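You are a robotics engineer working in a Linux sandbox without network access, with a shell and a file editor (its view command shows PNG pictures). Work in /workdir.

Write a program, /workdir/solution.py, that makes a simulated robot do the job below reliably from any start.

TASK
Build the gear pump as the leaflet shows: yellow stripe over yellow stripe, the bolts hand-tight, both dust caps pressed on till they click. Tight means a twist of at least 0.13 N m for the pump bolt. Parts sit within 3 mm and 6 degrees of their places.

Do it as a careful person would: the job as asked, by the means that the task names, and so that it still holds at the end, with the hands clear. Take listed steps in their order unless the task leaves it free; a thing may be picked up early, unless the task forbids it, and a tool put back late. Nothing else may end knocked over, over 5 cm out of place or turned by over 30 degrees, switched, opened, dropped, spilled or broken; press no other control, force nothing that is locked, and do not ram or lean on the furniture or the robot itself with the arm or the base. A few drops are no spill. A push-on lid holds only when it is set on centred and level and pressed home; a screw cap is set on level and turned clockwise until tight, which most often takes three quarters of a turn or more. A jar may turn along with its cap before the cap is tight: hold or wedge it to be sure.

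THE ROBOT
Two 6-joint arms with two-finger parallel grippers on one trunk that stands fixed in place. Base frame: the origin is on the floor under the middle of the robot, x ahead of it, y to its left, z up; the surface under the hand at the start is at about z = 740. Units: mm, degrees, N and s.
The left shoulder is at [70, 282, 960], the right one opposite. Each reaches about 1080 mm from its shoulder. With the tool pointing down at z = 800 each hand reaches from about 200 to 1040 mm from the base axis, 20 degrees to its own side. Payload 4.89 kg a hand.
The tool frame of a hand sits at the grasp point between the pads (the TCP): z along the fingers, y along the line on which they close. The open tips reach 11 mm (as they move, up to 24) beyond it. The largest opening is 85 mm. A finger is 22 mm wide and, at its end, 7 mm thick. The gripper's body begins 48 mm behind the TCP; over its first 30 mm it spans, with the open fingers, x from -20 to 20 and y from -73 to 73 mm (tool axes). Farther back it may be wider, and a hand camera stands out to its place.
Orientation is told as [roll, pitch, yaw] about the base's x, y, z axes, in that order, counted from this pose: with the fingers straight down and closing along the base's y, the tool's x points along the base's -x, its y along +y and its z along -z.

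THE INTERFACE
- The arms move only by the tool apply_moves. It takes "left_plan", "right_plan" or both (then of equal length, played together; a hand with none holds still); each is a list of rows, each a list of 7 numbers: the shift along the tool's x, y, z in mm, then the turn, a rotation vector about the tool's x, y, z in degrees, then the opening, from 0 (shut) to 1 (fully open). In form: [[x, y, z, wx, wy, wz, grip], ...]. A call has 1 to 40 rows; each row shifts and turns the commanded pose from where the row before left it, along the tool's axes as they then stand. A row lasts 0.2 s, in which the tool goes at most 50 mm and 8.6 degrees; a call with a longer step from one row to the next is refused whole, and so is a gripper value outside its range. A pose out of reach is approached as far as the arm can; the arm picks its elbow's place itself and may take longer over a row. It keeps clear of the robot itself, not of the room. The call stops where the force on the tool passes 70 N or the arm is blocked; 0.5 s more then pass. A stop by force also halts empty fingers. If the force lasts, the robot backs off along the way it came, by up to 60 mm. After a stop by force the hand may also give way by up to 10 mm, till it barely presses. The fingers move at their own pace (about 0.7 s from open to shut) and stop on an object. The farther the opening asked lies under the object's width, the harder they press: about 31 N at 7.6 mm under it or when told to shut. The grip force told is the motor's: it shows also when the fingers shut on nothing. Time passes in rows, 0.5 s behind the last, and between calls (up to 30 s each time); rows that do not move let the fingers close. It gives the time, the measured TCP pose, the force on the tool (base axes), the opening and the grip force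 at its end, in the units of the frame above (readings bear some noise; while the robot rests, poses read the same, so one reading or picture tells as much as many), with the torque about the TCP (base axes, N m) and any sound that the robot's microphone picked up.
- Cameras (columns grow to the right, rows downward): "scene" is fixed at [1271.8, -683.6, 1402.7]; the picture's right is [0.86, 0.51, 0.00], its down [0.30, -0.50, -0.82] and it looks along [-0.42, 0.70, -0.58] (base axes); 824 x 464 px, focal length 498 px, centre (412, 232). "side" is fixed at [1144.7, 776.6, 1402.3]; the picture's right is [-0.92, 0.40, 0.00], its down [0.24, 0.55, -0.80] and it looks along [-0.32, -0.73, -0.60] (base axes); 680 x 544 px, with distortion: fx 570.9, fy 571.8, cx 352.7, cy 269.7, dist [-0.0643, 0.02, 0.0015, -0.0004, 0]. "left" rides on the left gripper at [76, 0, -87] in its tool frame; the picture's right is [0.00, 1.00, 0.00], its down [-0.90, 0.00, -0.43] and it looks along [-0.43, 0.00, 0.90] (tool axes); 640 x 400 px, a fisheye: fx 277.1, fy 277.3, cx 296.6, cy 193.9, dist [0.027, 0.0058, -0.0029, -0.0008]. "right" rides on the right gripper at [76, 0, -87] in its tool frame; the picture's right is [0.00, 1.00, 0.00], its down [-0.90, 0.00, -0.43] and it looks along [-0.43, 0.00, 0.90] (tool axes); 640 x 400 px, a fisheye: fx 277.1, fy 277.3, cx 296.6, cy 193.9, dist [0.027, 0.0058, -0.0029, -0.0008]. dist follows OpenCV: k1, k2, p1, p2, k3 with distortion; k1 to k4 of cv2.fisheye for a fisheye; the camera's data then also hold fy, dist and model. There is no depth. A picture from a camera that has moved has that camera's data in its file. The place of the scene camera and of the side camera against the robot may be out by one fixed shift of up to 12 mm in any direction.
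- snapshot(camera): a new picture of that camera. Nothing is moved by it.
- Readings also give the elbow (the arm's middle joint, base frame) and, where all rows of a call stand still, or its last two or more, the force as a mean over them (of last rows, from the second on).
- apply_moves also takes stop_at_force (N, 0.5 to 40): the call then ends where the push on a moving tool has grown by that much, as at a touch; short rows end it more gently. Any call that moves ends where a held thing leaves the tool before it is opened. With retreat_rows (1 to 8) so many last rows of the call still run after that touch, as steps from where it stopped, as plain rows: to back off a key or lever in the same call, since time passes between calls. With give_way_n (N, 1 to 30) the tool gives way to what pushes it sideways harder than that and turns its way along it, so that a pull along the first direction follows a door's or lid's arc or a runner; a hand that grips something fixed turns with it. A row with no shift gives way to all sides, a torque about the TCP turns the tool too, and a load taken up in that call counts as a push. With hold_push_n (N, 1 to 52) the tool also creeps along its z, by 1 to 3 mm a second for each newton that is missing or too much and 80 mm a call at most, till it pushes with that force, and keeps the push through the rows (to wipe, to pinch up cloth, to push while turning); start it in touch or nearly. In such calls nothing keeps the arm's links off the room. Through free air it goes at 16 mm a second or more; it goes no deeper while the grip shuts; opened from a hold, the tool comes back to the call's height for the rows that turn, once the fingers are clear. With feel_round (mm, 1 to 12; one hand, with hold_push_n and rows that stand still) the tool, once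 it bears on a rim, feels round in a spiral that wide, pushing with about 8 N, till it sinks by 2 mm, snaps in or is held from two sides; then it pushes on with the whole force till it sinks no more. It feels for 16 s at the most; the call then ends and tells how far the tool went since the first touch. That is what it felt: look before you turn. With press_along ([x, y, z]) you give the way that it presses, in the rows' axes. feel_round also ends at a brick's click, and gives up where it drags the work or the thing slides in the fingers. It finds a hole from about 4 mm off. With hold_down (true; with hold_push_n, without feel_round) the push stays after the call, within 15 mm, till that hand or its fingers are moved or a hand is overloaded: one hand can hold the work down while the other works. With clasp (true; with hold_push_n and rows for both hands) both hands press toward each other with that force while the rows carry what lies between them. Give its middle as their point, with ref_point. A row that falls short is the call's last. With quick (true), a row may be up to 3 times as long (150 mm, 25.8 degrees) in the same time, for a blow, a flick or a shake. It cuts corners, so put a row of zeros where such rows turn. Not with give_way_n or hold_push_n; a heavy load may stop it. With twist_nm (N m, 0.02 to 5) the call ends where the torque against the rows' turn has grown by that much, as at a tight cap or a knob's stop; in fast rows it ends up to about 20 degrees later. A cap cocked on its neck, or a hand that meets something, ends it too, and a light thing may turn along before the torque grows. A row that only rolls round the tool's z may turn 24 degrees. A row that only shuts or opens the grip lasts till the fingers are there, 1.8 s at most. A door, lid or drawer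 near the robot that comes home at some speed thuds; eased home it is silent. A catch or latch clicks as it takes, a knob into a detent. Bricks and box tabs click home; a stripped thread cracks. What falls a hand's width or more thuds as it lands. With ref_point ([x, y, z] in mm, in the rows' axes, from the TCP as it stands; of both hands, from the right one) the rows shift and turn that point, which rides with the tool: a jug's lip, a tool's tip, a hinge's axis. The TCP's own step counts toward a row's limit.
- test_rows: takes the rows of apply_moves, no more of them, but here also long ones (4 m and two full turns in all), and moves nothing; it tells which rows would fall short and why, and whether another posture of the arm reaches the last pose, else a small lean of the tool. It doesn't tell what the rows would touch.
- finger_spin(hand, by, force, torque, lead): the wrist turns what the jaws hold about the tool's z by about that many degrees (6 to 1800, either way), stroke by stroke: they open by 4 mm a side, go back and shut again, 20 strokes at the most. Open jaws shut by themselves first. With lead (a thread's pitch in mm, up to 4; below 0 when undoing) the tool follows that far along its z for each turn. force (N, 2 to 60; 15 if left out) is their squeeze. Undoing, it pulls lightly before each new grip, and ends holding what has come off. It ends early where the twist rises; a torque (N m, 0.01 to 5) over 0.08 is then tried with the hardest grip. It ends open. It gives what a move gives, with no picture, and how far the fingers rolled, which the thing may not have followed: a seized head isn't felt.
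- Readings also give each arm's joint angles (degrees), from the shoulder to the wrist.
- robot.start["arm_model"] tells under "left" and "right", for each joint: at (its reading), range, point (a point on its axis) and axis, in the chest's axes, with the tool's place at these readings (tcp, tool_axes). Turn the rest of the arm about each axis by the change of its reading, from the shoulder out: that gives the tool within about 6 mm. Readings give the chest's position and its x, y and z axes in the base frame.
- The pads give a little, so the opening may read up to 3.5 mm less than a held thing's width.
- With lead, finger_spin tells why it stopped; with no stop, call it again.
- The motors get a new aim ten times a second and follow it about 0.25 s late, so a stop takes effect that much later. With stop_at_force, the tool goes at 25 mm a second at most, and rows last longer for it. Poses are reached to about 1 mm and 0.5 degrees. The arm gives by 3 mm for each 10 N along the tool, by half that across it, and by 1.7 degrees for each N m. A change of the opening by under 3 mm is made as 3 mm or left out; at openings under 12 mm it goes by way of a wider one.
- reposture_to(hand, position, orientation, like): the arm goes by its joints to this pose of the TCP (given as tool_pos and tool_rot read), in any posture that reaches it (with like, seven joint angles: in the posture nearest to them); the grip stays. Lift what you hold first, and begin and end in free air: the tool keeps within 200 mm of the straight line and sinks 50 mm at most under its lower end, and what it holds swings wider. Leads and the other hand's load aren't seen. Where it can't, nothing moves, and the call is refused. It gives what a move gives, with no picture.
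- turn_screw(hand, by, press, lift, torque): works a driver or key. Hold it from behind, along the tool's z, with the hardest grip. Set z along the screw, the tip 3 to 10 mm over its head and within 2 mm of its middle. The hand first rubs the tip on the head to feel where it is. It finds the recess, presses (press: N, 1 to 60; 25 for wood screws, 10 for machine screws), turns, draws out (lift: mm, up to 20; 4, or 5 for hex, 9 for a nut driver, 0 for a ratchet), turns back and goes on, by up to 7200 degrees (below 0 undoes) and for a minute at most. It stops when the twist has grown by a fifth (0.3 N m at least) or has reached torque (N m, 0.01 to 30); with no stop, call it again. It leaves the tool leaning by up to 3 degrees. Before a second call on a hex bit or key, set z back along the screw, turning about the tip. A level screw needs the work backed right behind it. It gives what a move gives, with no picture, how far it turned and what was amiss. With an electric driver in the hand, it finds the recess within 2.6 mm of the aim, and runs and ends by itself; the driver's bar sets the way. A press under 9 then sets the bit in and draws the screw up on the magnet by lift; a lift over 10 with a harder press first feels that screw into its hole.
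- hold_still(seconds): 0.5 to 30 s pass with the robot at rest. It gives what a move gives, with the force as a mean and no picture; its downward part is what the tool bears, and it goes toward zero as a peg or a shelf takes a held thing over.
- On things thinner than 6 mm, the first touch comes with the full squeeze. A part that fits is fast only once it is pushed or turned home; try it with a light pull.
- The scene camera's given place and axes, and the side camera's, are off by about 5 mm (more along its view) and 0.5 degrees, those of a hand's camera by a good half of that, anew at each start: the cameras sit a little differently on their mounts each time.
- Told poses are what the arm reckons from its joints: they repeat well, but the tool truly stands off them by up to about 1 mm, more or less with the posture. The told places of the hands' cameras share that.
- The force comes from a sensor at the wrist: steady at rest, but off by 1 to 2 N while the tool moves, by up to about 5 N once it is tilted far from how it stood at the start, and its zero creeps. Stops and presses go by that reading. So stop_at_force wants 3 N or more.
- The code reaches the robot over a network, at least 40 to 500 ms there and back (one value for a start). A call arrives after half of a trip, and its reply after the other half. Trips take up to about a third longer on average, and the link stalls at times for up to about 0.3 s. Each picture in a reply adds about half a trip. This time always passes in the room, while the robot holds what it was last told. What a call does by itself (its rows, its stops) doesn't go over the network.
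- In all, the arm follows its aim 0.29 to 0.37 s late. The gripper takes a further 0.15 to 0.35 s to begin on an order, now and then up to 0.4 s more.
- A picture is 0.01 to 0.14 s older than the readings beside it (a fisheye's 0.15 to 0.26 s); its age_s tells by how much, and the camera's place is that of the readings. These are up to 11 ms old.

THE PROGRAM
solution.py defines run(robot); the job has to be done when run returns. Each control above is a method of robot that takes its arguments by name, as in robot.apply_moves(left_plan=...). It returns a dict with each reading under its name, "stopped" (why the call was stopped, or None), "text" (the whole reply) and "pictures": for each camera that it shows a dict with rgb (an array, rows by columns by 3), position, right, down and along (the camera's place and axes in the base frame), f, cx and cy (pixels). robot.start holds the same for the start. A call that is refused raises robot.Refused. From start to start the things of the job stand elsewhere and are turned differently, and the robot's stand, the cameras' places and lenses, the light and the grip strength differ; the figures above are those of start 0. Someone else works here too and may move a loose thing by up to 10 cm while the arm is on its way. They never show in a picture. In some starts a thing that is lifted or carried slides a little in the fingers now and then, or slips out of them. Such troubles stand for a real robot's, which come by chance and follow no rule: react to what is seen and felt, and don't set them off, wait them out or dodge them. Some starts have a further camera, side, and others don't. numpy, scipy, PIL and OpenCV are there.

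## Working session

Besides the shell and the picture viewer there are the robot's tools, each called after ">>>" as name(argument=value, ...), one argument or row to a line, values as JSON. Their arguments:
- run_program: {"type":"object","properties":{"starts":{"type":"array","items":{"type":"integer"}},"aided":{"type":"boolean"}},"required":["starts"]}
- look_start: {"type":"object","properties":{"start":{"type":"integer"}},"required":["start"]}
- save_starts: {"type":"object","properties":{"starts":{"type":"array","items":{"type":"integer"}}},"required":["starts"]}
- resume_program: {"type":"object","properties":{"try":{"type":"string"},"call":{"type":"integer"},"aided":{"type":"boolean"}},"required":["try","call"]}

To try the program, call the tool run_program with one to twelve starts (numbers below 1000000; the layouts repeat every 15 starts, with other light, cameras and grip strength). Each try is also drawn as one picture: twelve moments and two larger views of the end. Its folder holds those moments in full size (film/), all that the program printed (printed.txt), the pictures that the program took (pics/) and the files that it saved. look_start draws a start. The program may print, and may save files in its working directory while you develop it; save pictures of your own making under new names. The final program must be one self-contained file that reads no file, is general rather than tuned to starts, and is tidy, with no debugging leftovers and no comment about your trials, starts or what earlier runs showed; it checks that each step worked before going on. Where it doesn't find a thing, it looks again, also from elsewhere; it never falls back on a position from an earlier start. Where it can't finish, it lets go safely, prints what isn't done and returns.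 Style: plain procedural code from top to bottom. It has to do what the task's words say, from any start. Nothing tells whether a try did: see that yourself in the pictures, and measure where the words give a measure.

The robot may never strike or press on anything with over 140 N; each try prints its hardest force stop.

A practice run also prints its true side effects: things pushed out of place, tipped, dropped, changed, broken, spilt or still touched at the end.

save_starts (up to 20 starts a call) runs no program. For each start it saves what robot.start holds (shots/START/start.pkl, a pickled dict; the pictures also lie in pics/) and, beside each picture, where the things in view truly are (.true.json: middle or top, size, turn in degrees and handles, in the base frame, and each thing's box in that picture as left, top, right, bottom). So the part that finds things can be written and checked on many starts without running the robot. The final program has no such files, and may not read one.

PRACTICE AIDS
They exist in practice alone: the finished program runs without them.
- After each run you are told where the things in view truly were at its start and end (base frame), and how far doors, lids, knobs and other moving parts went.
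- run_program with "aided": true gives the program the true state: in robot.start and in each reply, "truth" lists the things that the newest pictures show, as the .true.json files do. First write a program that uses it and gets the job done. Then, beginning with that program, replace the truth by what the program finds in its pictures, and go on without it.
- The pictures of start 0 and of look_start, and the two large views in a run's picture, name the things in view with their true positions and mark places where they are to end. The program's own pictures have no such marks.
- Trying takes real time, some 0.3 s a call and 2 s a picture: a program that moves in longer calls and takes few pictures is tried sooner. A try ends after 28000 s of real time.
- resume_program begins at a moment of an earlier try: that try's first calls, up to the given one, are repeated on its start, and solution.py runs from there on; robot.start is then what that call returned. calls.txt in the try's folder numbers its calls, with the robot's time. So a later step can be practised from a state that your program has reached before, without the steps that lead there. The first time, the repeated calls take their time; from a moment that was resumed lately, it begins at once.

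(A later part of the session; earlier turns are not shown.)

```bash
cd /workdir; cat src/60_handling.py src/70_run.py; cat tools/devhooks.py
```

```text
# ---------------------------------------------------------------- taking and leaving

def pose_like(thing, wanted):
    """Of the poses that put a part where it is, the one most like the wanted one."""
    if thing["way"] != "lying" and thing["kind"] not in PLATES:
        return shifted(wanted, (thing["pose"] - wanted)[:3, 3])
    poses = same_poses(thing["kind"], thing["way"], thing["pose"])
    return poses[np.argmin(gap(poses, wanted)[1])]


def draw_back(hand, rise=0.0):
    """Lifts the hand straight by rise, and takes it on to where it has room."""
    start, balls, things = raised(world["aim"][hand], rise), carried_balls(hand), obstacles(hand)
    ways = unit(np.vstack([UP, UP - start[:3, 2], -start[:3, 2], UP + ring(1, 8), 0.12 * UP + ring(1, 12)]))
    reaches = np.arange(0, 61, 4.0)
    poses = np.array([shifted(start, reach * way) for way in ways for reach in reaches])
    joints = joints_for(hand, poses)
    able, joints = within_ranges(joints).reshape(len(ways), -1), np.nan_to_num(joints)
    room = room_at(hand, joints, balls, things).reshape(-1, *able.shape)
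    able &= (room >= np.minimum(room[..., :1] - 0.4, 3)).all(0)
    able[:, 0] = True
    shut_room = room_at(hand, joints, balls if world["held"] else hand_balls(0), things).min(0).reshape(able.shape)
    merit = np.minimum(np.minimum(room.min(0), shut_room), 18) - 0.03 * reaches + 2 * ways[:, 2:]
    goal = poses[np.argmax(np.where(np.cumprod(able, 1), merit, -np.inf))]
    if not play(hand, between(world["aim"][hand], start, 4) + between(start, goal, 5), stop_at_force=16):
        raise Trouble("the hand is caught")
    take_up_drift(hand)


def holds(hand, width):
    return -3.5 < opening(hand) - width < 2.5 and opening(hand) > world["grip"][hand] + 1.5


def close_in(thing, plan):
    """Brings the open fingers round a part, looking twice. Gives False where it has moved too far for the plan."""
    hand, grip = plan["hand"], plan["grip"]
    world["grip"][hand] = grip["open"]
    travel(hand, plan["from"] @ grip["tool"] @ frame((0, 0, -STAND_OFF)))
    for back, nearer in ((STAND_OFF, 22), (22, 0)):
        if not spot(thing, look(hand)) and back == STAND_OFF and not thing.get("confirmed"):
            log("   not seen", middle_of(thing), true_near(thing))  # DEV
            search_near(thing)
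            return False
        pose = pose_like(thing, plan["from"])
        tool, (distance, angle) = pose @ grip["tool"], gap(pose, plan["from"])
        log("   close in", back, thing["way"], middle_of(thing), "moved %.1f %.1f" % (distance, angle), true_near(thing))  # DEV
        blocked = np.isinf(strain(hand, tool[None], grip["open"], obstacles(hand, thing)))
        if distance > 6 or angle > 12 or blocked:
            if back < STAND_OFF:
                draw_back(hand)
            return False
        lined_up = tool @ frame((0, 0, 4 - back))
        if not play(hand, between(world["aim"][hand], lined_up, 4, 2) + between(lined_up, tool @ frame((0, 0, -nearer)), 4), stop_at_force=6):
            log("   stopped at", (inverse(tool) @ tool_pose(hand))[:3, 3])  # DEV
            if gap(tool_pose(hand), tool)[0] > 3:
                raise Trouble("something is in the fingers' way")
            play(hand, [raised(world["aim"][hand], 1)])
    return True


def pick(thing, plan):
    """Takes a part up and notes how it sits in the fingers. Gives False where the plan has to be made anew."""
    hand, grip = plan["hand"], plan["grip"]
    if not close_in(thing, plan):
        return False
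    set_grip(hand, grip["width"] - 4 if thing["kind"] in CAPS else 0)
    log("   gripped", opening(hand), force_on(hand))  # DEV
    if not holds(hand, grip["width"]):
        if thing.get("confirmed") and opening(hand) < world["grip"][hand] + 2:
            world["ruled out"].append(dict(thing))
        set_grip(hand, grip["open"])
        draw_back(hand)
        search_near(thing)
        raise Trouble("the fingers missed the " + thing["kind"])
    pose, share = fit_resting(thing, [look(hand)], others(thing), 0.7, spans=(3, 2, 1.5))
    log("   fit gripped", (inverse(tool_pose(hand)) @ (pose - thing["pose"]))[:3, 3], "share %.2f" % share)  # DEV
    if share > 0.5:
        thing["pose"] = pose
    place = pose_like(thing, plan["from"])
    slip = inverse(tool_pose(hand)) @ place @ grip["tool"]
    log("   slip", slip[:3, 3], turn_of(slip))  # DEV
    seat = frame(slip[:3, 3] * (1, 0, 1), turn_of(slip) * (0, 1, 0)) @ inverse(grip["tool"])
    rise = thing["sunk"] + 5 if thing["sunk"] else 3
    world["held"] = {"thing": thing, "pose": seat, "grip": grip, "from": place, "mouth": place[2, 3] + rise}
    draw_back(hand, rise)
    return True


def check_hold(hand):
    """Makes sure that the part is still held, and follows it where it has slid in the fingers."""
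    held, view = world["held"], look(hand)
    if not holds(hand, held["grip"]["width"]):
        raise Trouble("the " + held["thing"]["kind"] + " has left the fingers")
    tool, pinch = tool_pose(hand), (0, 0, tip_reach(held["grip"]["width"]) - 8)
    down = -tool[2, :3] * (1, 0, 1)

    def seat_for(numbers):
        return shifted(turned(held["pose"], (0, numbers[3], 0), pinch), numbers[0] * down + (numbers[1], numbers[4], numbers[2]))

    def fit_for(spread, spans):
        return fit_edges(held["thing"], lambda numbers: [(view, tool @ seat_for(numbers))], spread, spans)

    numbers, share = fit_for((0.5, 0.15, 0.15, 0.4, 0.3), (2.5, 2, 1.5))
    wide, wide_share = fit_for((4, 2, 2, 4, 0.3), (10, 7, 5, 3, 2, 1.5))
    log("   in hand", numbers, "%.2f" % share, "wide", wide, "%.2f" % wide_share, "width", opening(hand))  # DEV
    keep_view(view, held["thing"], tool @ seat_for(numbers), "held")  # DEV
    log_true(held["thing"], tool, held["pose"])  # DEV
    if wide_share > max(share + 0.2, 0.55):
        numbers, share = wide, wide_share
    if share > 0.5:
        held["pose"] = seat_for(numbers * (1, 1, 1, 1, 0))


def swing(thing, plan):
    """Pinches a lying part askew, so that it swings round, and lets go of it again."""
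    if close_in(thing, plan):
        set_grip(plan["hand"], 0)
        thing["pose"] = pose_like(thing, plan["from"]) @ plan["grip"]["swing"]
        set_grip(plan["hand"], plan["grip"]["open"])
        draw_back(plan["hand"])
        search_near(thing)


def shove_from(thing, plan):
    """Takes the shut fingers near their start. Gives that pose, or None where the part has moved since the plan was made."""
    hand, before = plan["hand"], thing["pose"]
    world["grip"][hand] = 0
    travel(hand, plan["tool"] @ frame((0, 0, -STAND_OFF)))
    if not spot(thing, look(hand)) and not thing.get("confirmed"):
        return search_near(thing)
    distance, angle = gap(pose_like(thing, before), before)
    log("   shove: moved %.1f %.1f" % (distance, angle), true_near(thing))  # DEV
    return plan["tool"] if distance < 3.5 and angle < 10 else None


def drag(thing, plan):
    """Draws a part over the bench under the shut fingertips."""
    hand, tool = plan["hand"], shove_from(thing, plan)
    if tool is not None:
        feel(hand, raised(tool, 6) @ frame((0, 0, -4)), 6)
        if abs(feel(hand, raised(world["aim"][hand], -16), 4, 1.5) - 7) > 5:
            raise Trouble("the fingertips missed the " + thing["kind"])
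        start = world["aim"][hand]
        press(hand, [start] * 8 + between(start, shifted(start, plan["shift"]), 4), 9)
        thing["pose"] = shifted(thing["pose"], (tool_pose(hand) - start)[:3, 3] * (1, 1, 0))
        draw_back(hand, 10)
        search_near(thing)


def sweep(thing, plan):
    """Pushes a part over the bench ahead of the shut fingertips."""
    hand, tool = plan["hand"], shove_from(thing, plan)
    if tool is not None:
        if feel(hand, tool, 5) > 3:
            raise Trouble("something is in the fingers' way")
        start = raised(world["aim"][hand], 0.5)
        left = feel(hand, shifted(start, plan["shift"]), 9)
        thing["pose"] = shifted(plan["to"], -left * unit(plan["shift"]))
        feel(hand, shifted(world["aim"][hand], -6 * unit(plan["shift"])), 9)
        draw_back(hand)
        search_near(thing)


def slide_leaflet(_, plan):
    """Pushes the leaflet's stand along with the shut fingertips, and looks where it has come to."""
    hand, back, (foot, leaflet) = plan["hand"], -15 * unit(plan["shift"]), named("leaflet", "leaflet foot")
    world["grip"][hand] = 0
    travel(hand, shifted(plan["tool"], back))
    feel(hand, shifted(plan["tool"], plan["shift"]), 20)
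    glide(hand, shifted(plan["tool"], back), 6)
    views = looks_at(carry(plan["tool"], (0, 0, tip_reach(0))), 170, 2)
    fits = [fit_resting(dict(leaflet, pose=shifted(leaflet["pose"], share * plan["shift"])), views, others(leaflet), 4, spans=(8, 6, 4, 3, 2))
            for share in (1, 0.5, 0)]
    log("   slid", [((one[0] - leaflet["pose"])[:3, 3], "%.2f" % one[1]) for one in fits])  # DEV
    leaflet["pose"] = max(fits, key=lambda one: one[1])[0]
    foot["pose"] = leaflet["pose"] @ inverse(frame(*LEAFLET_ON_FOOT))


def let_go(hand, pose, width):
    thing, world["held"] = world["held"]["thing"], None
    thing["pose"] = pose
    set_grip(hand, width)
    draw_back(hand)


def set_down(hand, pose, rise=0.0):
    """Sets the held part down in this pose; rise is the depth of the hole that it goes into."""
    held = world["held"]
    travel(hand, raised(pose, rise + 12) @ inverse(held["pose"]))
    if not work_in(hand, pose, 8 if rise < 10 else 4, 4):
        raise Trouble("the " + held["thing"]["kind"] + " could not be set down")
    let_go(hand, pose, held["grip"]["open"])


def fetch(thing, plan):
    """Takes a part to another rest on the bench. One that may topple there is looked at anew."""
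    if pick(thing, plan):
        set_down(plan["hand"], plan["to"])
        unsteady = plan["way"] != thing["way"] or "gear" in thing["kind"]
        thing.update(make_rest(plan["way"]), pose=plan["rest"], confirmed=False)
        if unsteady:
            search_near(thing)


# ---------------------------------------------------------------- fitting

def force_on(hand):
    return np.array(world["reply"][hand + "_wrist_force"])


def circle(hand, radius, about):
    """One round under a light push, with a slight twist about a point."""
    centre = raised(world["aim"][hand], -2.2)
    rounds = zip(ring(radius, 10), ring(0.4 * radius, 5).tolist() * 2)
    poses = [shifted(turned(centre, twist[1] * UP, about), shift) for shift, twist in rounds]
    play(hand, [centre, *poses, poses[0], centre, raised(centre, 2.2)])


def work_in(hand, goal, slack, beyond):
    """Lowers the held part to a pose under a light push, and feels for the way wherever it catches."""
    held, tries, level, hanging = world["held"], 0, np.inf, force_on(hand)
    kind, tool = held["thing"]["kind"], raised(goal, -beyond) @ inverse(held["pose"])
    while tries < 5:
        glide(hand, shifted(tool, (world["aim"][hand] - tool)[2, 3] * UP), 1.5)
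        left = feel(hand, tool, 5, 1.0 if kind in PLATES else 1.6) - beyond
        log("   felt left %.1f" % left, "force", force_on(hand) - hanging, "moment", np.array(world["reply"][hand + "_moment"]), "off", (tool_pose(hand) - tool)[:2, 3], world["reply"]["stopped"])  # DEV
        if not holds(hand, held["grip"]["width"]):
            raise Trouble("the " + kind + " has left the fingers")
        if left < slack:
            return True
        tries, level = 0 if left < level - 2 else tries + 1, min(level, left)
        about = carry(tool @ held["pose"], (0, 0, 0))
        if kind == "drive gear" and abs(left - 22) < 5:
            glide(hand, raised(world["aim"][hand], 3))
            tool = turned(tool, (9, -18, 27, -36, 13, 9)[tries] * UP, about)
        elif kind not in PLATES and tries in (0, 2):
            press(hand, [world["aim"][hand]] * 2, 9, feel_round=3 + tries)
            log("   feel_round", (tool_pose(hand) - tool)[:3, 3], {k: v for k, v in world["reply"].items() if not k.startswith(("left", "right", "chest", "text", "pictures", "truth"))})  # DEV
            if (tool_pose(hand) - tool)[2, 3] - beyond < left - 2:
                tool = shifted(tool, (tool_pose(hand) - tool)[:3, 3] * (1, 1, 0))
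                if (tool_pose(hand) - tool)[2, 3] - beyond < slack:
                    return True
            else:
                glide(hand, raised(world["aim"][hand], 4))
        else:
            circle(hand, 0.8 + 0.45 * tries, about)
            side = (force_on(hand) - hanging) * (1, 1, 0)
            log("   circle", (tool_pose(hand) - tool)[:3, 3], force_on(hand) - hanging)  # DEV
            tool = shifted(tool, np.clip(side / 6, -0.6, 0.6))
    return False


def fit(thing, plan):
    """Takes a part to its place in the pump, works it in and lets go."""
    if not pick(thing, plan):
        return
    hand, held, step, seat = plan["hand"], world["held"], plan["step"], plan["to"]
    rise, lift = step[2] - step[1][2], release_lift(step, plan["grip"])
    travel(hand, raised(seat, rise + 13) @ inverse(held["pose"]))
    held["mouth"] = seat[2, 3] + rise + 8
    for _ in range(3):
        check_hold(hand)
        feel(hand, raised(seat, rise + 5) @ inverse(held["pose"]), 8, 4)
        take_up_drift(hand)
        if work_in(hand, raised(seat, lift), 2.5 if lift else 3.5, 0 if lift else 3):
            thing.update(make_rest("upright", seat[2, 3]), fitted=step)
            return let_go(hand, seat, plan["grip"]["release"])
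        feel(hand, raised(seat, rise + 13) @ inverse(held["pose"]), 16)
    raise Trouble("the " + step[0] + " does not go in")


def over_part(step, width, low, tilts, yaws, leads=0.0):
    """Takes the handier hand, with this opening, over a fitted part. Gives it, and its pose with the tips at low."""
    choices = []
    for hand in SIDE:
        places = [(seat_pose(hand, step) @ flat(0, 0, 0, yaw), tilt) for yaw in yaws for tilt in both_ways(*tilts)]
        poses = np.array([tips_at(place, tilt, low + 12, width, leads * np.sign(tilt)) for place, tilt in places])
        extra = np.array([abs(tilt) / 10 for _, tilt in places])
        if step[0] == "bolt":
            extra = 5 * extra + np.nan_to_num(joints_for(hand, poses)[:, 5] / 60) ** 2
        pose, cost = easiest(hand, poses, width, extra)
        choices.append((cost + 1.2 * (hand != world["busy"]), hand, pose))
    cost, hand, pose = min(choices)
    if np.isinf(cost):
        raise Trouble("the " + step[0] + " is out of reach")
    world["grip"][hand] = width
    travel(hand, pose)
    return hand, raised(pose, -12)


def touch_top(step):
    """Feels how far over its due height a fitted part's top stands, and rubs it down where it is caught."""
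    kind = step[0]
    top = PIECES[kind][0]["half"][2] * 2 if kind in PLATES else height_of(kind)
    width, yaws = (48, (0, 180)) if kind in PLATES else (15 * (kind == "bushing"), range(0, 360, 15))
    hand, tool = over_part(step, width, top, (0, 3, 6, 9, 14), yaws, 8.0)
    for radius in (1.0, 1.8, 2.5, 0):
< truncated lines 300-310 >
...1, [hand])
    pose, share = fit_resting(dict(thing, pose=seat), views, others(thing), 1.0, 0.3, (4, 3, 2, 1.5))
    keep_view(views[0], thing, pose, "cover")  # DEV
    shift = inverse(seat) @ pose
    log("   cover", shift[:3, 3], turn_of(shift), "share %.2f" % share)  # DEV
    if share > 0.5:
        world["cover shift"] = flat(*shift[:2, 3], 0, yaw_of(shift))


def tighten(step):
    """Turns a bolt that stands in its hole till the twist rises. The fingertips stay level with its head's last place."""
    hand, tool = over_part(step, 29, height_of("bolt") - BOLT_TRAVEL - 6, (0, 2, 4), range(0, 360, 15))
    log("   spin tilt %.1f" % np.degrees(np.arccos(-tool[2, 2])), joints_for(hand, tool))  # DEV
    stopped = None
    for _ in range(6):
        if "twist" not in str(stopped):
            set_grip(hand, 29)
            glide(hand, raised(tool, max((tool_pose(hand) - tool)[2, 3], 2)), 4)
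            if feel(hand, tool, 6, 2) > 2:
                raise Trouble("the fingers do not get round the bolt")
            reply = note(world["robot"].finger_spin(hand=hand, by=600, torque=0.3, lead=0.1))
            world["aim"][hand], world["grip"][hand], stopped = tool_pose(hand), opening(hand), reply["stopped"]
            log("   spin", (tool_pose(hand) - tool)[:3, 3], opening(hand), reply[hand + "_moment"], {k: v for k, v in reply.items() if not k.startswith(("left", "right", "chest", "text", "pictures", "truth"))})  # DEV
    set_grip(hand, 29)
    draw_back(hand, 10)
    return "twist" in str(stopped)


def press_home(hand, tool):
    """Presses on a cap, harder and harder, till it snaps."""
    for push in (25, 38, 52):
        if "snap" not in world["sounds"]:
            if push < 40:
                feel(hand, raised(tool, -25), push, 1.5)
            else:
                press(hand, [world["aim"][hand]] * 10, push)
            log("   pressed", push, (tool_pose(hand) - tool)[2, 3], force_on(hand), world["sounds"])  # DEV
    return "snap" in world["sounds"]


# ---------------------------------------------------------------- the job

PATIENCE = 6


def recover():
    """Brings the working hand back to a known state, empty and in free air. A held part is put back."""
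    hand, held = world["busy"], world["held"]
    if hand is None:
        return
    world["aim"][hand] = tool_pose(hand)
    if held and holds(hand, held["grip"]["width"]):
        draw_back(hand, max(held["mouth"] - (tool_pose(hand) @ held["pose"])[2, 3], 0))
        set_down(hand, held["from"], held["thing"]["sunk"])
    else:
        world["held"] = None
        if held:
            held["thing"]["pose"] = shifted(held["from"], (tool_pose(hand) @ held["pose"] - held["from"])[:3, 3] * (1, 1, 0))
        draw_back(hand)
    if held:
        search_near(held["thing"])


def attempt(action, *arguments):
    """Gives the action's result, or False after a trouble, from which it recovers."""
    try:
        return action(*arguments)
    except (Trouble, world["robot"].Refused) as trouble:
        world["troubles"].append(str(trouble))
        print("Trouble:", trouble)
        log_trouble()  # DEV
    for _ in range(3):
        try:
            recover()
            return False
        except (Trouble, world["robot"].Refused) as trouble:
            print("Trouble:", trouble)
            log_trouble()  # DEV
    raise Trouble("the hand could not be freed")


def move_part(thing, step):
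    """One move toward getting this part into the pump or, with no step, to a handier place."""
    moved, plan = plan_move(thing, step)
    if not plan:
        search_near(thing)
        raise Trouble("no grip on the " + thing["kind"])
    log("  plan", moved["kind"], middle_of(moved), moved["way"], plan["move"].__name__, plan["hand"], "tilt %.0f" % np.degrees(np.arccos(-plan["tool"][2, 2])), "cost %.1f" % plan["cost"], plan.get("way", ""), plan["shift"] if "shift" in plan else plan["to"][:3, 3])  # DEV
    try:
        plan["move"](moved, plan)
    except Trouble:
        world["failed"].append(plan["tool"])
        raise


def place_part(step):
    if loose(step[0]):
        move_part(min(loose(step[0]), key=lambda thing: least_cost(pick_options(thing))), step)
    elif not search_everywhere(step[0]):
        raise Trouble("no " + step[0] + " is to be seen")


def finish_part(step):
    """Checks a placed part by touch, and tightens or presses it. One that is not there is searched for."""
    kind, thing = step[0], fitted_part(step)
    hand, tool, over = touch_top(step)
    sunk = BOLT_TRAVEL if kind == "bolt" else 0
    pressed = kind in CAPS and abs(over) < 4 and press_home(hand, tool)
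    draw_back(hand, 4)
    if over < -sunk - 3:
        world["ruled out"].append(dict(thing))
        search_near(thing)
        return False
    if kind in CAPS:
        return pressed
    if over > 2.2:
        raise Trouble("the " + kind + " stands too high")
    if kind == "bolt":
        tight = tighten(step)
        hand, tool, over = touch_top(step)
        draw_back(hand, 4)
        thing["pose"] = raised(seat_pose(hand, step), over)
        if not tight or over > 1.5 - sunk:
            return False
    if kind in ("cover", "bolt"):
        follow_cover(named("cover")[0])
    return True


def do_step(step):
    """Places and finishes a part, in as many moves as it takes, till one trouble keeps coming back."""
    world["sounds"], world["troubles"] = "", []
    for _ in range(28):
        if not fitted_part(step):
            attempt(place_part, step)
        if fitted_part(step) and attempt(finish_part, step):
            return
        if any(world["troubles"].count(trouble) >= PATIENCE for trouble in world["troubles"]):
            break
    raise Trouble("too many attempts at the " + step[0])


def check_the_map():
    """Looks more closely at the parts that showed only faintly, and for those that did not show."""
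    for thing in loose(*COUNTS):
        if thing["floor"] == BENCH and thing["score"] < 0.24:
            attempt(search_near, thing)
    for kind, count in COUNTS.items():
        for _ in range(count - len(named(kind))):
            attempt(search_everywhere, kind)


def fetch_early():
    """Moves to handier places the parts that the growing pump would put out of reach."""
    for turn in range(12):
        awkward = [thing for thing in loose(*COUNTS) if not thing["sunk"] and gets_out_of_reach(thing)]
        if not awkward:
            return
        attempt(move_part, awkward[turn % len(awkward)], None)


def build():
    learn_the_bench()
    check_the_map()
    fetch_early()
    while world["steps"]:
        do_step(world["steps"][0])
        world["steps"].pop(0)


def run(robot):
    robot = watch(robot)  # DEV
    world.update({"robot": robot, "reply": robot.start, "sounds": "", "busy": None, "held": None, "things": [], "pump": {},
                  "ruled out": [], "searches": 0, "troubles": [], "failed": [], "cover shift": np.eye(4), "steps": list(STEPS), "mount": {hand: np.eye(4) for hand in SIDE}})
    world.update(aim={hand: tool_pose(hand) for hand in SIDE}, grip={hand: 85.0 for hand in SIDE})
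    try:
        build()
    except (Trouble, robot.Refused) as trouble:
        print("Stopped:", trouble)
        log_trouble()  # DEV
    if world["busy"]:
        attempt(park, world["busy"])
    print("Not done: " + ", ".join(step[0] for step in world["steps"]) if world["steps"] else "The pump is built.")
    summary()  # DEV


# ---- development hooks
import os, sys, json, pickle, time, traceback
np.set_printoptions(precision=2, suppress=True, linewidth=200)
DEV = {"calls": 0, "last_move": 0, "log": None, "truth": [], "n": 0, "troubles": [], "pics": 0}
NAMES = {'bronze bushing': 'bushing', 'dowel pin': 'dowel', 'gear housing': 'housing', 'pump cover': 'cover', 'blue dust cap': 'blue cap', 'red dust cap': 'red cap', 'pump bolt': 'bolt'}


def log(*a):
    if DEV["log"] is None:
        DEV["log"] = open("log.txt", "a")
    print("%4d %6.0f" % (DEV["calls"], world["reply"].get("t", 0)), *a, file=DEV["log"], flush=True)


class Watch:
    def __init__(self, robot):
        self.robot, self.start, self.Refused = robot, robot.start, robot.Refused

    def __getattr__(self, name):
        def call(**k):
            DEV["calls"] += 1
            r = getattr(self.robot, name)(**k)
            if name == "apply_moves":
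                DEV["last_move"] = DEV["calls"]
            if name == "snapshot":
                DEV["pics"] += 1
            if r.get("truth"):
                DEV["truth"] = r["truth"]
            if r.get("heard") or (r.get("stopped") and not k.get("stop_at_force")) or (r.get("stopped") and "push" not in r["stopped"] and "force" not in r["stopped"]):
                log("   !!", name, "stopped:", r.get("stopped"), "heard:", r.get("heard"), r.get((world["busy"] or "left") + "_tool_pos") if "left the" in str(r.get("stopped")) else "")
            odd = {key: v for key, v in r.items() if "reach" in key or "short" in key or "leant" in key}
            if odd:
                log("   !!", odd)
            return r
        return call


def watch(robot):
    return Watch(robot)


def true_near(thing):
    T = DEV["truth"]
    T = T.get("things", []) if isinstance(T, dict) else T
    T = [t for t in T if isinstance(t, dict) and NAMES.get(t.get("name"), t.get("name")) == thing["kind"] and "centre" in t]
    return "true " + str(min((np.array(t["centre"]) for t in T), key=lambda c: length(c - middle_of(thing)))) if T else ""


def log_true(thing, tool, pose):
    T = DEV["truth"]
    T = T.get("things", []) if isinstance(T, dict) else T
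    T = [t for t in T if NAMES.get(t.get("name"), t.get("name")) == thing["kind"]]
    mid = carry(tool @ pose, thing["middle"])
    if T:
        t = min(T, key=lambda t: length(np.array(t["centre"]) - mid))
        off = np.array(t["centre"]) - mid
        log("   true in hand: world", off, "tool", off @ tool[:3, :3], "tilt", t["tilt"], "SLID" if 1.9 < length(off) < 40 else "")


def log_trouble():
    tb = traceback.extract_tb(sys.exc_info()[2])
    text = str(sys.exc_info()[1]) + " @ " + ">".join(f.name for f in tb[1:])
    DEV["troubles"].append((len(STEPS) - len(world["steps"]), text))
    log("  TROUBLE", text)


def log_map():
    for t in world["things"]:
        log("  map", t["kind"], middle_of(t), "%.0f" % yaw_of(t["pose"]), "%.2f" % t.get("score", 0))


def keep_view(view, thing, pose, name):
    points = outline_of(thing, pose, eye_of(view), [])[0]
    if not len(points):
        return
    uv = project(view, carry(pose, points))
    c, h = (uv.min(0) + uv.max(0)) / 2, (uv.max(0) - uv.min(0)).max() / 2 + 12
    s = 200 / h
    M = np.array([[s, 0, -(c[0] - h) * s], [0, s, -(c[1] - h) * s]])
    im = cv2.warpAffine(np.ascontiguousarray(np.clip(view["rgb"] * (105, 125, 110), 0, 255).astype(np.uint8)[:, :, ::-1]), M, (400, 400), flags=cv2.INTER_CUBIC)
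    for q in uv @ M[:, :2].T + M[:, 2]:
        cv2.circle(im, (int(round(q[0])), int(round(q[1]))), 1, (255, 0, 255), -1)
    cv2.imwrite("v%04d_%s_%s.jpg" % (DEV["calls"], name, thing["kind"].replace(" ", "")), im)


def state():
    return {k: v for k, v in world.items() if k not in ("robot", "reply")}


def checkpoint(n):
    if DEV["last_move"] != DEV["calls"]:
        play(world["busy"] or "left", [world["aim"][world["busy"] or "left"]])
    pickle.dump((state(), DEV["calls"]), open("w%02d.pkl" % n if n >= 0 else "wmap.pkl", "wb"))
    log("STEP", n, world["steps"][0][0], "cpu %.0f" % time.process_time())
    if n == DEV.get("stop"):
        raise Trouble("dev stop")


def resumed():
    if os.path.exists("/workdir/dev.json"):
        DEV.update(json.load(open("/workdir/dev.json")))
    if world["reply"].get("t", 0) < 1:
        return False
    for path in DEV["resume"].split():
        saved, DEV["calls"] = pickle.load(open(path, "rb"))
        if all(gap(saved["aim"][h], tool_pose(h))[0] < 2.5 for h in SIDE):
            break
    log("resumed", path)
    DEV["skip early"] = "wmap" not in path
    DEV["last_move"] = DEV["calls"]
    world.update(saved)
    upgrade()
    return True


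def upgrade():
    for t in world["things"]:
        if t["kind"] == "base":
            t["pieces"] = PIECES["base"]
        if "floor" in t and "on" not in t:
            t.update(make_rest(t["way"], t["floor"], named("tall rack")[0] if t["floor"] > BENCH + 20 and not t["fitted"] else None))
    if not named("rail"):
        world["things"] += [make_thing("rail", flat(x, 0, BENCH), [slab(None, 70, 1800, 0, 88)]) for x in world["bench"][:, 0] + (-45, 45)]


def summary():
    log("END", len(world["steps"]), "left; pics", DEV["pics"], "cpu %.0f" % time.process_time())


_look = look


def look(hand):
    view = _look(hand)
    DEV["n"] += 1
    pickle.dump({"hand": hand, "tool": tool_pose(hand), "width": opening(hand), "state": state(), "truth": DEV["truth"]}, open("s%04d.pkl" % DEV["calls"], "wb"))
    return view


_learn_the_bench, _fetch_early, _do_step, _check_the_map = learn_the_bench, fetch_early, do_step, check_the_map


def learn_the_bench():
    if not resumed():
        _learn_the_bench()
        log_map()
        checkpoint(-1)


def check_the_map():
    if not DEV.get("skip early"):
        _check_the_map()


def fetch_early():
    if not DEV.get("skip early"):
        _fetch_early()


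def do_step(step):
    global PATIENCE
    checkpoint(len(STEPS) - len(world["steps"]))
    if not DEV.get("inject"):
        return _do_step(step)
    PATIENCE, DEV["armed"] = 2, RNG.uniform() < DEV["inject"].get(step[0], DEV["inject"]["all"])
    try:
        _do_step(step)
    except Trouble:
        log("  GAVE UP")
        if step[0] in PLATES or "gear" in step[0]:
            raise
        if loose(step[0]):
            lost = [t for t in loose(step[0]) if t.get("confirmed")]
            for t in lost[:1]:
                t["kind"] = "lost"


RNG = np.random.default_rng()
_play, _finish_part = play, finish_part


def play(hand, poses, **options):
    if DEV.get("armed") and world["held"] and sys._getframe(1).f_code.co_name == "travel":
        DEV["armed"] = False
        k, grip = int(RNG.integers(len(poses))), world["grip"][hand]
        if k > 36:
            _play(hand, poses[:k - 30])
            poses, k = poses[k - 30:], 30
        way = np.array([world["aim"][hand], *poses[:k + 3]])
        steps = inverse(way[:-1]) @ way[1:]
        grips = np.where(np.arange(len(steps)) < k, grip, world["held"]["grip"]["width"] + 12)
        note(world["robot"].apply_moves(**{hand + "_plan": np.c_[steps[:, :3, 3], turn_of(steps), np.minimum(grips / 85, 1)].tolist()}))
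        world["aim"][hand], world["grip"][hand] = tool_pose(hand), grips[-1]
        set_grip(hand, grips[-1] + 5)
        log("   INJECT", (tool_pose(hand) @ world["held"]["pose"])[:3, 3])
        set_grip(hand, grip)
        return False
    return _play(hand, poses, **options)


def finish_part(step):
    if DEV.get("inject") and step[0] == "bolt":
        return True
    return _finish_part(step)
```

```bash
cd /workdir; sed -n 292,316p src/60_handling.py; cat build.py; cat tools/why.py tools/dev.py tools/ed.py tools/lg.sh; cat t30.py
```

```text
def touch_top(step):
    """Feels how far over its due height a fitted part's top stands, and rubs it down where it is caught."""
    kind = step[0]
    top = PIECES[kind][0]["half"][2] * 2 if kind in PLATES else height_of(kind)
    width, yaws = (48, (0, 180)) if kind in PLATES else (15 * (kind == "bushing"), range(0, 360, 15))
    hand, tool = over_part(step, width, top, (0, 3, 6, 9, 14), yaws, 8.0)
    for radius in (1.0, 1.8, 2.5, 0):
        over = feel(hand, raised(tool, -10), 5, 1.6) - 10
        log("   touch", hand, "over %.1f" % over)  # DEV
        if over < 2.2 or not radius:
            return hand, tool, over
        circle(hand, radius, tool[:3, 3])


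def follow_cover(thing):
    """Measures how the cover sits within its play. Gives whether its stripe lies over the base's."""
    hand, seat = world["busy"], seat_pose(world["busy"], STEPS[10])
    views = looks_at(carry(seat, (0, 0, 28)), 75, 1, [hand])
    pose, share = fit_resting(dict(thing, pose=seat), views, others(thing), 1.0, 0.3, (4, 3, 2, 1.5))
    keep_view(views[0], thing, pose, "cover")  # DEV
    shift = inverse(seat) @ pose
    log("   cover", shift[:3, 3], turn_of(shift), "share %.2f" % share)  # DEV
    if share > 0.5:
        world["cover shift"] = flat(*shift[:2, 3], 0, yaw_of(shift))
"""python build.py [final]: concatenates src into solution.py"""
import glob, sys
text = "".join(open(f).read() for f in sorted(glob.glob("/workdir/src/[0-9]*.py")))
if "final" in sys.argv:
    text = "".join(line for line in text.splitlines(True) if not line.rstrip().endswith("# DEV"))
else:
    text += open("/workdir/tools/devhooks.py").read()
compile(text, "solution.py", "exec")
open("/workdir/solution.py", "w").write(text)
print(len(text.splitlines()), "lines")
import sys; sys.path.insert(0,'/workdir/tools')
from dev import *
def why(thing,top=14,spared=()):
    grips=grips_for(thing['kind'],thing['way']); poses=same_poses(thing['kind'],thing['way'],thing['pose'])
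    tools=(poses[:,None]@np.array([g['tool'] for g in grips])); rows=[]
    for hand in SIDE:
        things=obstacles(hand,thing,*spared); names=['bench']+[t['kind'] for t in things]
        for gi,g in enumerate(grips):
            J=joints_for(hand,tools[:,gi]); ok=within_ranges(J)
            if not ok.any(): continue
            worst=np.full(ok.sum(),99.); who=np.zeros(ok.sum(),int); st=np.zeros(ok.sum(),int)
            for k,c in enumerate([lambda t:t,lambda t:t@frame((0,0,-55)),lambda t:t@frame((0,0,-20)),lambda t:raised(t,8)]):
                j=joints_for(hand,c(tools[ok,gi])); bad=~within_ranges(j)
                r=room_at(hand,np.nan_to_num(j),hand_balls(g['open']),things); r[0]=np.where(r[0]>0.4,40,r[0]); m=np.where(bad,-98,r.min(0))
                u=m<worst; worst[u]=m[u]; who[u]=r.argmin(0)[u]; st[u]=k
            i=worst.argmax(); T=tools[ok,gi][i]
            rows.append((worst[i],hand,names[who[i]],st[i],'z',T[:3,2],'x',T[:3,0],'w',g['width'],'cost %.1f'%g['cost'],J[ok][i].round()))
    rows.sort(key=lambda r:-r[0])
    print(thing['kind'],middle_of(thing),'axis',thing['pose'][:3,2],len(rows))
    for r in rows[:top]: print('  %.1f'%r[0],*r[1:])
def nearest(kind,xy): return min(loose(kind),key=lambda t:length(middle_of(t)[:2]-xy))
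if __name__=='__main__':
    d=pickle.load(open(sys.argv[1],'rb')); world.update(d['state'] if isinstance(d,dict) else d[0]); upgrade()
    why(nearest(sys.argv[2],[float(a) for a in sys.argv[3:5]]))
"""offline access to the program's parts"""
import glob, json, os, sys, pickle, time
import numpy as np, cv2
np.set_printoptions(precision=2,suppress=True,linewidth=150)
sys.path.insert(0,'/workdir/tools')
from sheet import sheet
for f in sorted(glob.glob('/workdir/src/[0-9]*.py')): exec(compile(open(f).read(),f,'exec'))
world.update(mount={'left':np.eye(4),'right':np.eye(4)},things=[],held=None,busy=None,sounds='',pump={});world['ruled out']=[];world['failed']=[]
def log(*a): print(*a)
def keep_view(*a): pass
NOM=np.eye(4); NOM[:3]=np.array([[0,1,0],[-.9030,0,-.4297],[-.4297,0,.9030],[76.2,0,-86.9]]).T
def loadview(path,width=85):
    c=json.load(open(path.replace('.png','.json'))); c['rgb']=cv2.imread(path)[:,:,::-1].copy()
    T=np.eye(4); T[:3]=np.array([c[k] for k in ('right','down','along','position')]).T
    v=make_view('left' if 'left' in path else 'right',c,T@np.linalg.inv(NOM),width); v['raw']=c['rgb']; v['path']=path
    return v
def overlay(view,items,scale=5,size=None,px=200):
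    uv=np.vstack([project(view,carry(p,o[:,:3])) for p,o in items]); c=(uv.min(0)+uv.max(0))/2
    h=size or int((uv.max(0)-uv.min(0)).max()/2+8); scale=scale if size else px/h
    M=np.array([[scale,0,-(c[0]-h)*scale],[0,scale,-(c[1]-h)*scale]])
    im=cv2.warpAffine(np.ascontiguousarray(view['raw'][:,:,::-1]),M,(int(2*h*scale),int(2*h*scale)),flags=cv2.INTER_CUBIC)
    for q in uv@M[:,:2].T+M[:,2]: cv2.circle(im,(int(round(q[0])),int(round(q[1]))),1,(255,0,255),-1)
    return im
NAMES={'bronze bushing':'bushing','dowel pin':'dowel','gear housing':'housing','pump cover':'cover','blue dust cap':'blue cap','red dust cap':'red cap','pump bolt':'bolt'}
def truths(s):
    return [dict(t,name=NAMES.get(t['name'],t['name'])) for t in json.load(open(f'/workdir/shots/{s%15}/pics/000_scene.true.json'))['things']]
def upgrade():
    for t in world["things"]:
        if t["kind"] == "base":
            t["pieces"] = PIECES["base"]
        if "floor" in t and "on" not in t:
            t.update(make_rest(t["way"], t["floor"], named("tall rack")[0] if t["floor"] > BENCH + 20 and not t["fitted"] else None))
    if not named("rail"):
        world["things"] += [make_thing("rail", flat(x, 0, BENCH), [slab(None, 70, 1800, 0, 88)]) for x in world["bench"][:, 0] + (-45, 45)]


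def sub(f,a,b,n=1):
    f=f if '/' in f else '/workdir/src/'+f
    s=open(f).read(); assert s.count(a)>=1,(f,a); assert n==0 or s.count(a)==n,(f,a,s.count(a)); open(f,'w').write(s.replace(a,b))
#!/bin/bash
# lg.sh RUNDIR [grep -v pattern]: compact log
grep -v -E "guess|  map |slip |fit gripped|joint 6 at its end${2:+|$2}" runs/$1/log.txt | sed -E 's/stopped in row [0-9]+ \((left|right) hand\): //; s/the force on the tool changed by as much.*/STOP/; s/; the commanded pose.{0,40}//; s/ +/ /g; s/\[ /[/g; s/ \]/]/g' | cut -c1-${W:-170}cat: t30.py: No such file or directory
```

```bash
cd /workdir; ls . tools | head -120; cat tools/t30.py; grep -h TROUBLE runs/02[7-9]*/log.txt runs/03*/log.txt | sed -E 's/^ *[0-9]+ +[0-9]+ +//; s/@.*//' | sort | uniq -c | sort -rn
```

```text
.:
build.py
data
dev.json
old
pics
runs
shots
solution.py
src
src_027
src_030
src_031
start0
tools
view

tools:
cal0.npy
dev.py
devhooks.py
drops.py
ed.py
exp_common.py
geo.py
lg.sh
lib0.py
meas1.py
meas2.py
meas3.py
meas4.py
mkexp.sh
mount0.npy
rec.py
sheet.py
summ.py
t1.py
t10.py
t11.py
t12.py
t13.py
t14.py
t15.py
t16.py
t17.py
t18.py
t19.py
t2.py
t20.py
t21.py
t22.py
t23.py
t24.py
t25.py
t3.py
t30.py
t4.py
t40.py
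t5.py
t6.py
t7.py
t8.py
t9.py
vs.py
why.py
x_drag.py
x_probe.py
x_side.py
"""monte carlo of dropped parts: t30.py seed count [kinds]"""
from t10 import *
from why import why
seed,count=int(sys.argv[1]),int(sys.argv[2]); kinds=[k.replace('_',' ') for k in sys.argv[3:]]
runs=[31,33,39,44,36,38,32,40,43,35,30]
def sample(i):
    R=np.random.default_rng(i)
    while True:
        n=R.integers(17); step=STEPS[n]; k=step[0]
        if kinds and k not in kinds: continue
        run=R.choice(runs); world.update(pickle.load(open(f'runs/030_start{run}/w{n:02d}.pkl','rb'))[0]); world['failed']=[]; upgrade()
        th=loose(k)[R.integers(len(loose(k)))]; a,b=middle_of(th),world['pump']['left'][:3,3]
        way='upright' if k in PLATES else 'lying' if k=='bolt' or R.uniform()<0.8 else R.choice(['upright','upside down']) if k in CAPS else 'upright'
        for _ in range(50):
            p=a+R.uniform(0,1.1)*(b-a)+R.normal(0,45,3)
            c=candidate(k,make_rest(way),flat(p[0],p[1],BENCH,R.uniform(0,360))@resting(k,way),1)
            if distance_to(others(th),carry(c['pose'],skin_of(k))).min()>-0.5:
                th.update(c); return run,n,th,step
if __name__=='__main__':
  bad=0
  for i in (range(seed,seed+count) if count else map(int,os.environ['I'].split())):
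    run,n,th,step=sample(i); m=middle_of(th); d=carry(inverse(world['pump']['left']),m); ax=th['pose'][:3,2]@world['pump']['left'][:3,:3]; way=th['way']; t0=time.time()
    o=sim(th,step); fail='TROU' in o or 'NOROUTE' in o or o.rstrip(')s0123456789(').endswith('>') or o.count('/')>=5
    bad+=fail
    if fail or o.count('/')>3 or not count: print('FAIL' if fail else 'long',i,run,step[0],way,m.round(),'pump',d[:2].round(),ax[:2].round(1),o[:150],flush=True)
  print('failed',bad,'of',count)
     79 TROUBLE the arm was stopped on its way 
     52 TROUBLE no grip on the bushing 
     35 TROUBLE no grip on the housing 
     14 TROUBLE no grip on the blue cap 
     14 TROUBLE no dowel is to be seen 
      8 TROUBLE no free way for the arm 
      7 TROUBLE the wear plate does not go in 
      6 TROUBLE too many attempts 
      6 TROUBLE the fingers missed the dowel 
      5 TROUBLE too many attempts at the wear plate 
      5 TROUBLE too many attempts at the drive gear 
      5 TROUBLE the fingers missed the wear plate 
      5 TROUBLE something is in the fingers' way 
      5 TROUBLE no place to look from 
      4 TROUBLE the drive gear does not go in 
      3 TROUBLE the hand is caught 
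      3 TROUBLE no grip on the dowel 
      2 TROUBLE too many attempts at the cover 
      2 TROUBLE the fingers missed the bushing 
      2 TROUBLE the dowel has left the fingers 
      2 TROUBLE no wear plate is to be seen 
      2 TROUBLE no cover is to be seen 
      1 TROUBLE the red cap does not go in 
      1 TROUBLE the fingertips missed the housing 
      1 TROUBLE the fingers missed the drive gear 
      1 TROUBLE the fingers missed the bolt 
      1 TROUBLE the dowel does not go in 
      1 TROUBLE the arm was blocked 
      1 TROUBLE no drive gear is to be seen 
```

```bash
cd /workdir; cat tools/t10.py; ls runs/031_start53/s*.pkl | tail -1; W=200 tools/lg.sh 031_start53 | tail -30
```

```text
from t4 import *
def scene(s):
    world.update(pickle.load(open(f'data/map{s}.pkl','rb'))); P=truepump(s)
    keep=[t for t in world['things'] if t['kind'] in('leaflet','leaflet foot','clutter','bolt')]
    if P[0,3]==860: keep=[t for t in keep if t['kind']!='clutter']+[dict(t,pose=shifted(t['pose'],(0,P[1,3]+100,0))) for t in pickle.load(open('data/clutter7.pkl','rb'))]
    T=[make_thing('base',P),make_thing('tall rack',P@flat(-213,110,0)),make_thing('low rack',P@flat(200,90,0))]; world['things']=keep+T
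    for t in truths(s):
        k=t['name']
        if k in COUNTS and k!='bolt':
            T.append(candidate(k,make_rest('upright',740+SHELVES.get(k,0),T[1] if k in('dowel','idler gear') else None),flat(*t['centre'][:2],740+SHELVES.get(k,0),t['yaw']),1))
            if k=='wear plate': T.append(make_thing('plate stand',flat(*t['centre'][:2],740,t['yaw'])))
    world['things']=keep+T; world['pump']={h:P for h in SIDE}; world['cover shift']=np.eye(4); world['steps']=list(STEPS)
    world['aim']={h:flat(600,520*SIDE[h],1090)@DOWN for h in SIDE}
REAL={0:15,1:16,3:18,4:19,5:20,6:21,7:22,8:23,9:24,11:26,12:27,14:29}
_scene=scene
def scene(s):
    _scene(s)
    if s in REAL:
        real=pickle.load(open(f'runs/027_start{REAL[s]}/wmap.pkl','rb'))[0]['things']
        K=('leaflet','leaflet foot','clutter','bolt')
        for t in real:
            if t['kind']=='clutter':
                for p in t['pieces']: p['half']=p['half']-(3,3,1.5); p['middle']=p['middle']-(0,0,1.5)
        world['things']=[t for t in world['things'] if t['kind'] not in K]+[t for t in real if t['kind'] in K]
    for t in named('leaflet'): t['home']=t['pose'][:3,3]
    upgrade()
STAT=[]
def desc(T):
    j=T[:3,2]; return f"tilt {np.degrees(np.arccos(-j[2]))*(-1 if T[2,0]>0 else 1):.0f}"
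def sim(th0,step):
    o=''
    try:
      for k in range(5):
        t1=time.time(); th,p=plan_move(th0,step)
        if not p: raise Trouble('no grip')
        h=p['hand']
        m=p['move'].__name__
        if m not in('fit','fetch'):
            o+=f" {m.upper()} {h[0]}{p['shift'][:2].round() if 'shift' in p else ''}{desc(p['tool'])[4:]}/{p['cost']:.1f}({time.time()-t1:.0f}s)"
            if m=='slide_leaflet':
                for t in named('leaflet','leaflet foot'): t['pose']=shifted(t['pose'],p['shift'])
            else:
                if find_route(h,world['aim'][h],p['tool']@frame((0,0,-55)),hand_balls(0),obstacles(h),False) is None: o+=' NOROUTE0'
                th['pose']=p['to']
                if m=='sweep': th['pose']=candidate(th['kind'],make_rest(th['way']),flat(*middle_of(th)[:2],740,yaw_of(th['pose']@inverse(resting(th['kind'],th['way']))))@resting(th['kind'],th['way']),1)['pose']
            if not step: break
            continue
        g=p['grip']; p.setdefault('way',None)
        o+=(' ['+th['kind']+']' if th is not th0 else '')+f" {h[0]}{desc(p['from']@g['tool'])[4:]}/{p['cost']:.1f}"+('>' if p['way'] else '')+(f'({time.time()-t1:.0f}s)' if time.time()-t1>3.5 else '')
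        a=p['from']@g['tool']@frame((0,0,-55)); r=find_route(h,world['aim'][h],a,hand_balls(g['open']),obstacles(h),False)
        if r is None: o+=' NOROUTE1'
        b=raised(p['to'],25 if p['way'] else step[2]-step[1][2]+10)@g['tool']
        sk=carry(inverse(g['tool']),skin_of(th['kind'])); balls=np.vstack([hand_balls(g['width']),np.c_[sk,0*sk[:,0]]])
        st=raised(p['from']@g['tool'],20 if th['floor']<760 else 50)
        if not np.isfinite(joints_for(h,st)).all(): st=a
        t1=time.time(); r=find_route(h,st,b,balls,obstacles(h,th),True); t1=time.time()-t1
        if r is None: o+=' NOROUTE2'
        else:
            def expo(r):
                if r is None: return 0,0
                d=length(np.diff(r[:,:3,3],axis=0)); z=(r[1:,2,:3]@sk.T+r[1:,2,3:]).min(1)-740; return d.sum(),d[z>40].sum()
            STAT.append((*expo(r),*expo(find_route(h,st,b,balls,obstacles(h,th),False)),t1))
        world['aim'][h]=raised(b,20) if np.isfinite(joints_for(h,raised(b,20))).all() else b
        if p['way']: th.update(make_rest(p['way']),pose=p['rest'])
        if th is th0 and (not p['way'] or not step): break
    except Trouble as e: o+=' TROUBLE '+str(e)
    return o
if __name__=='__main__':
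  for s in map(int,sys.argv[1:]):
    scene(s); out=[]; t0=time.time()
    for th in loose(*COUNTS):
        for k in range(4):
            if not th['sunk'] and gets_out_of_reach(th): out.append('EARLY '+th['kind']+sim(th,None))
    for step in STEPS:
        th=min(loose(step[0]),key=lambda t:least_cost(pick_options(t)))
        o=step[0]+sim(th,step); world['steps'].pop(0)
        th.update(pose=seat_pose('left',step),fitted=True,way='upright')
        if any(k in o for k in('>','NO','TROU','(')) or float(o.split('/')[-1].split(',')[0])>5: out.append(o)
        if step[0]=='bolt': th['pose']=raised(th['pose'],-6)
    print(s,f'{time.time()-t0:.0f}s',np.mean(STAT,0).round(1),'; '.join(out),flush=True); STAT.clear()
runs/031_start53/s0801.pkl
 442 978 !! apply_moves stopped: the held thing left the tool6.0, -182.9, 832.7]
 442 980 TROUBLE the arm was stopped on its way @ place_part>move_part>fit>travel
 461 1012 GAVE UP
 462 1014 STEP 3 dowel cpu 149
 462 1014 plan dowel [748.12 -280.85 799.] upright fit right tilt 20 cost 1.6 [859.2 -53.4 789.36]
 465 1022 close in 55.0 upright [748.72 -280.53 799.] moved 0.7 0.0 true [750. -281. 799.]
 468 1027 close in 22 upright [749.33 -280.36 799.] moved 1.3 0.0 true [750. -281. 799.]
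 470 1031 gripped 8.1 [1.7 -1.4 0.8]
 475 1040 INJECT [721.19 -219.02 812.26]
 476 1041 TROUBLE the arm was stopped on its way @ place_part>move_part>fit>travel
 592 1250 TROUBLE no free way for the arm @ place_part>search_everywhere>confirm>looks_at>travel
 670 1409 plan dowel [806.42 -172.75 765.] upright fit right tilt 10 cost 0.9 [859.2 -53.4 789.36]
 673 1416 close in 55.0 upright [736.51 -203.29 765.] moved 76.3 0.0 true [737. -228. 804.]
 673 1416 plan dowel [736.51 -203.29 765.] upright fit right tilt 0 cost 1.7 [859.2 -53.4 789.36]
 676 1422 close in 55.0 upright [734.36 -196.58 765.] moved 7.1 0.0 true [737. -228. 804.]
 676 1422 plan dowel [734.36 -196.58 765.] upright fit right tilt 10 cost 1.1 [859.2 -53.4 789.36]
 679 1427 close in 55.0 upright [734.2 -201.89 765.] moved 5.3 0.0 true [737. -228. 804.]
 682 1431 close in 22 upright [734.54 -210.23 765.] moved 13.7 0.0 true [737. -228. 804.]
 719 1498 TROUBLE no grip on the dowel @ place_part>move_part
 802 1660 !! apply_moves stopped: the force on the tool passed its limit at 86 N (the readings are from after the stop)
 802 1670 TROUBLE the arm was stopped on its way @ place_part>search_everywhere>confirm>looks_at>travel
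 803 1671 GAVE UP
 803 1671 STEP 4 wear plate cpu 205
 803 1671 plan wear plate [836.79 -389.19 753.] upright fit right tilt 36 cost 3.1 [859.17 -99.4 801.36]
 803 1671 TROUBLE no free way for the arm @ place_part>move_part>fit>pick>close_in>travel
 804 1688 plan wear plate [836.79 -389.19 753.] upright fit right tilt 55 cost 3.7 [859.17 -99.4 801.36]
 804 1688 TROUBLE no free way for the arm @ place_part>move_part>fit>pick>close_in>travel
 805 1707 GAVE UP
 805 1707 TROUBLE too many attempts at the wear plate @ build>do_step>do_step
 807 1716 END 13 left; pics 238 cpu 238
```

```bash
cd /workdir; W=200 tools/lg.sh 030_start53 | tail -22; ls runs/030_start53/s*.pkl | tail -1; python tools/why.py $(ls runs/030_start53/s*.pkl | tail -1) housing 1068 -88
```

```text
grep: runs/030_start53/log.txt: No such file or directory
ls: cannot access 'runs/030_start53/s*.pkl': No such file or directory
ls: cannot access 'runs/030_start53/s*.pkl': No such file or directory
Traceback (most recent call last):
  File "/workdir/tools/why.py", line 23, in <module>
    d=pickle.load(open(sys.argv[1],'rb')); world.update(d['state'] if isinstance(d,dict) else d[0]); upgrade()
                  ~~~~^^^^^^^^^^^^^^^^^^
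FileNotFoundError: [Errno 2] No such file or directory: 'housing'
```

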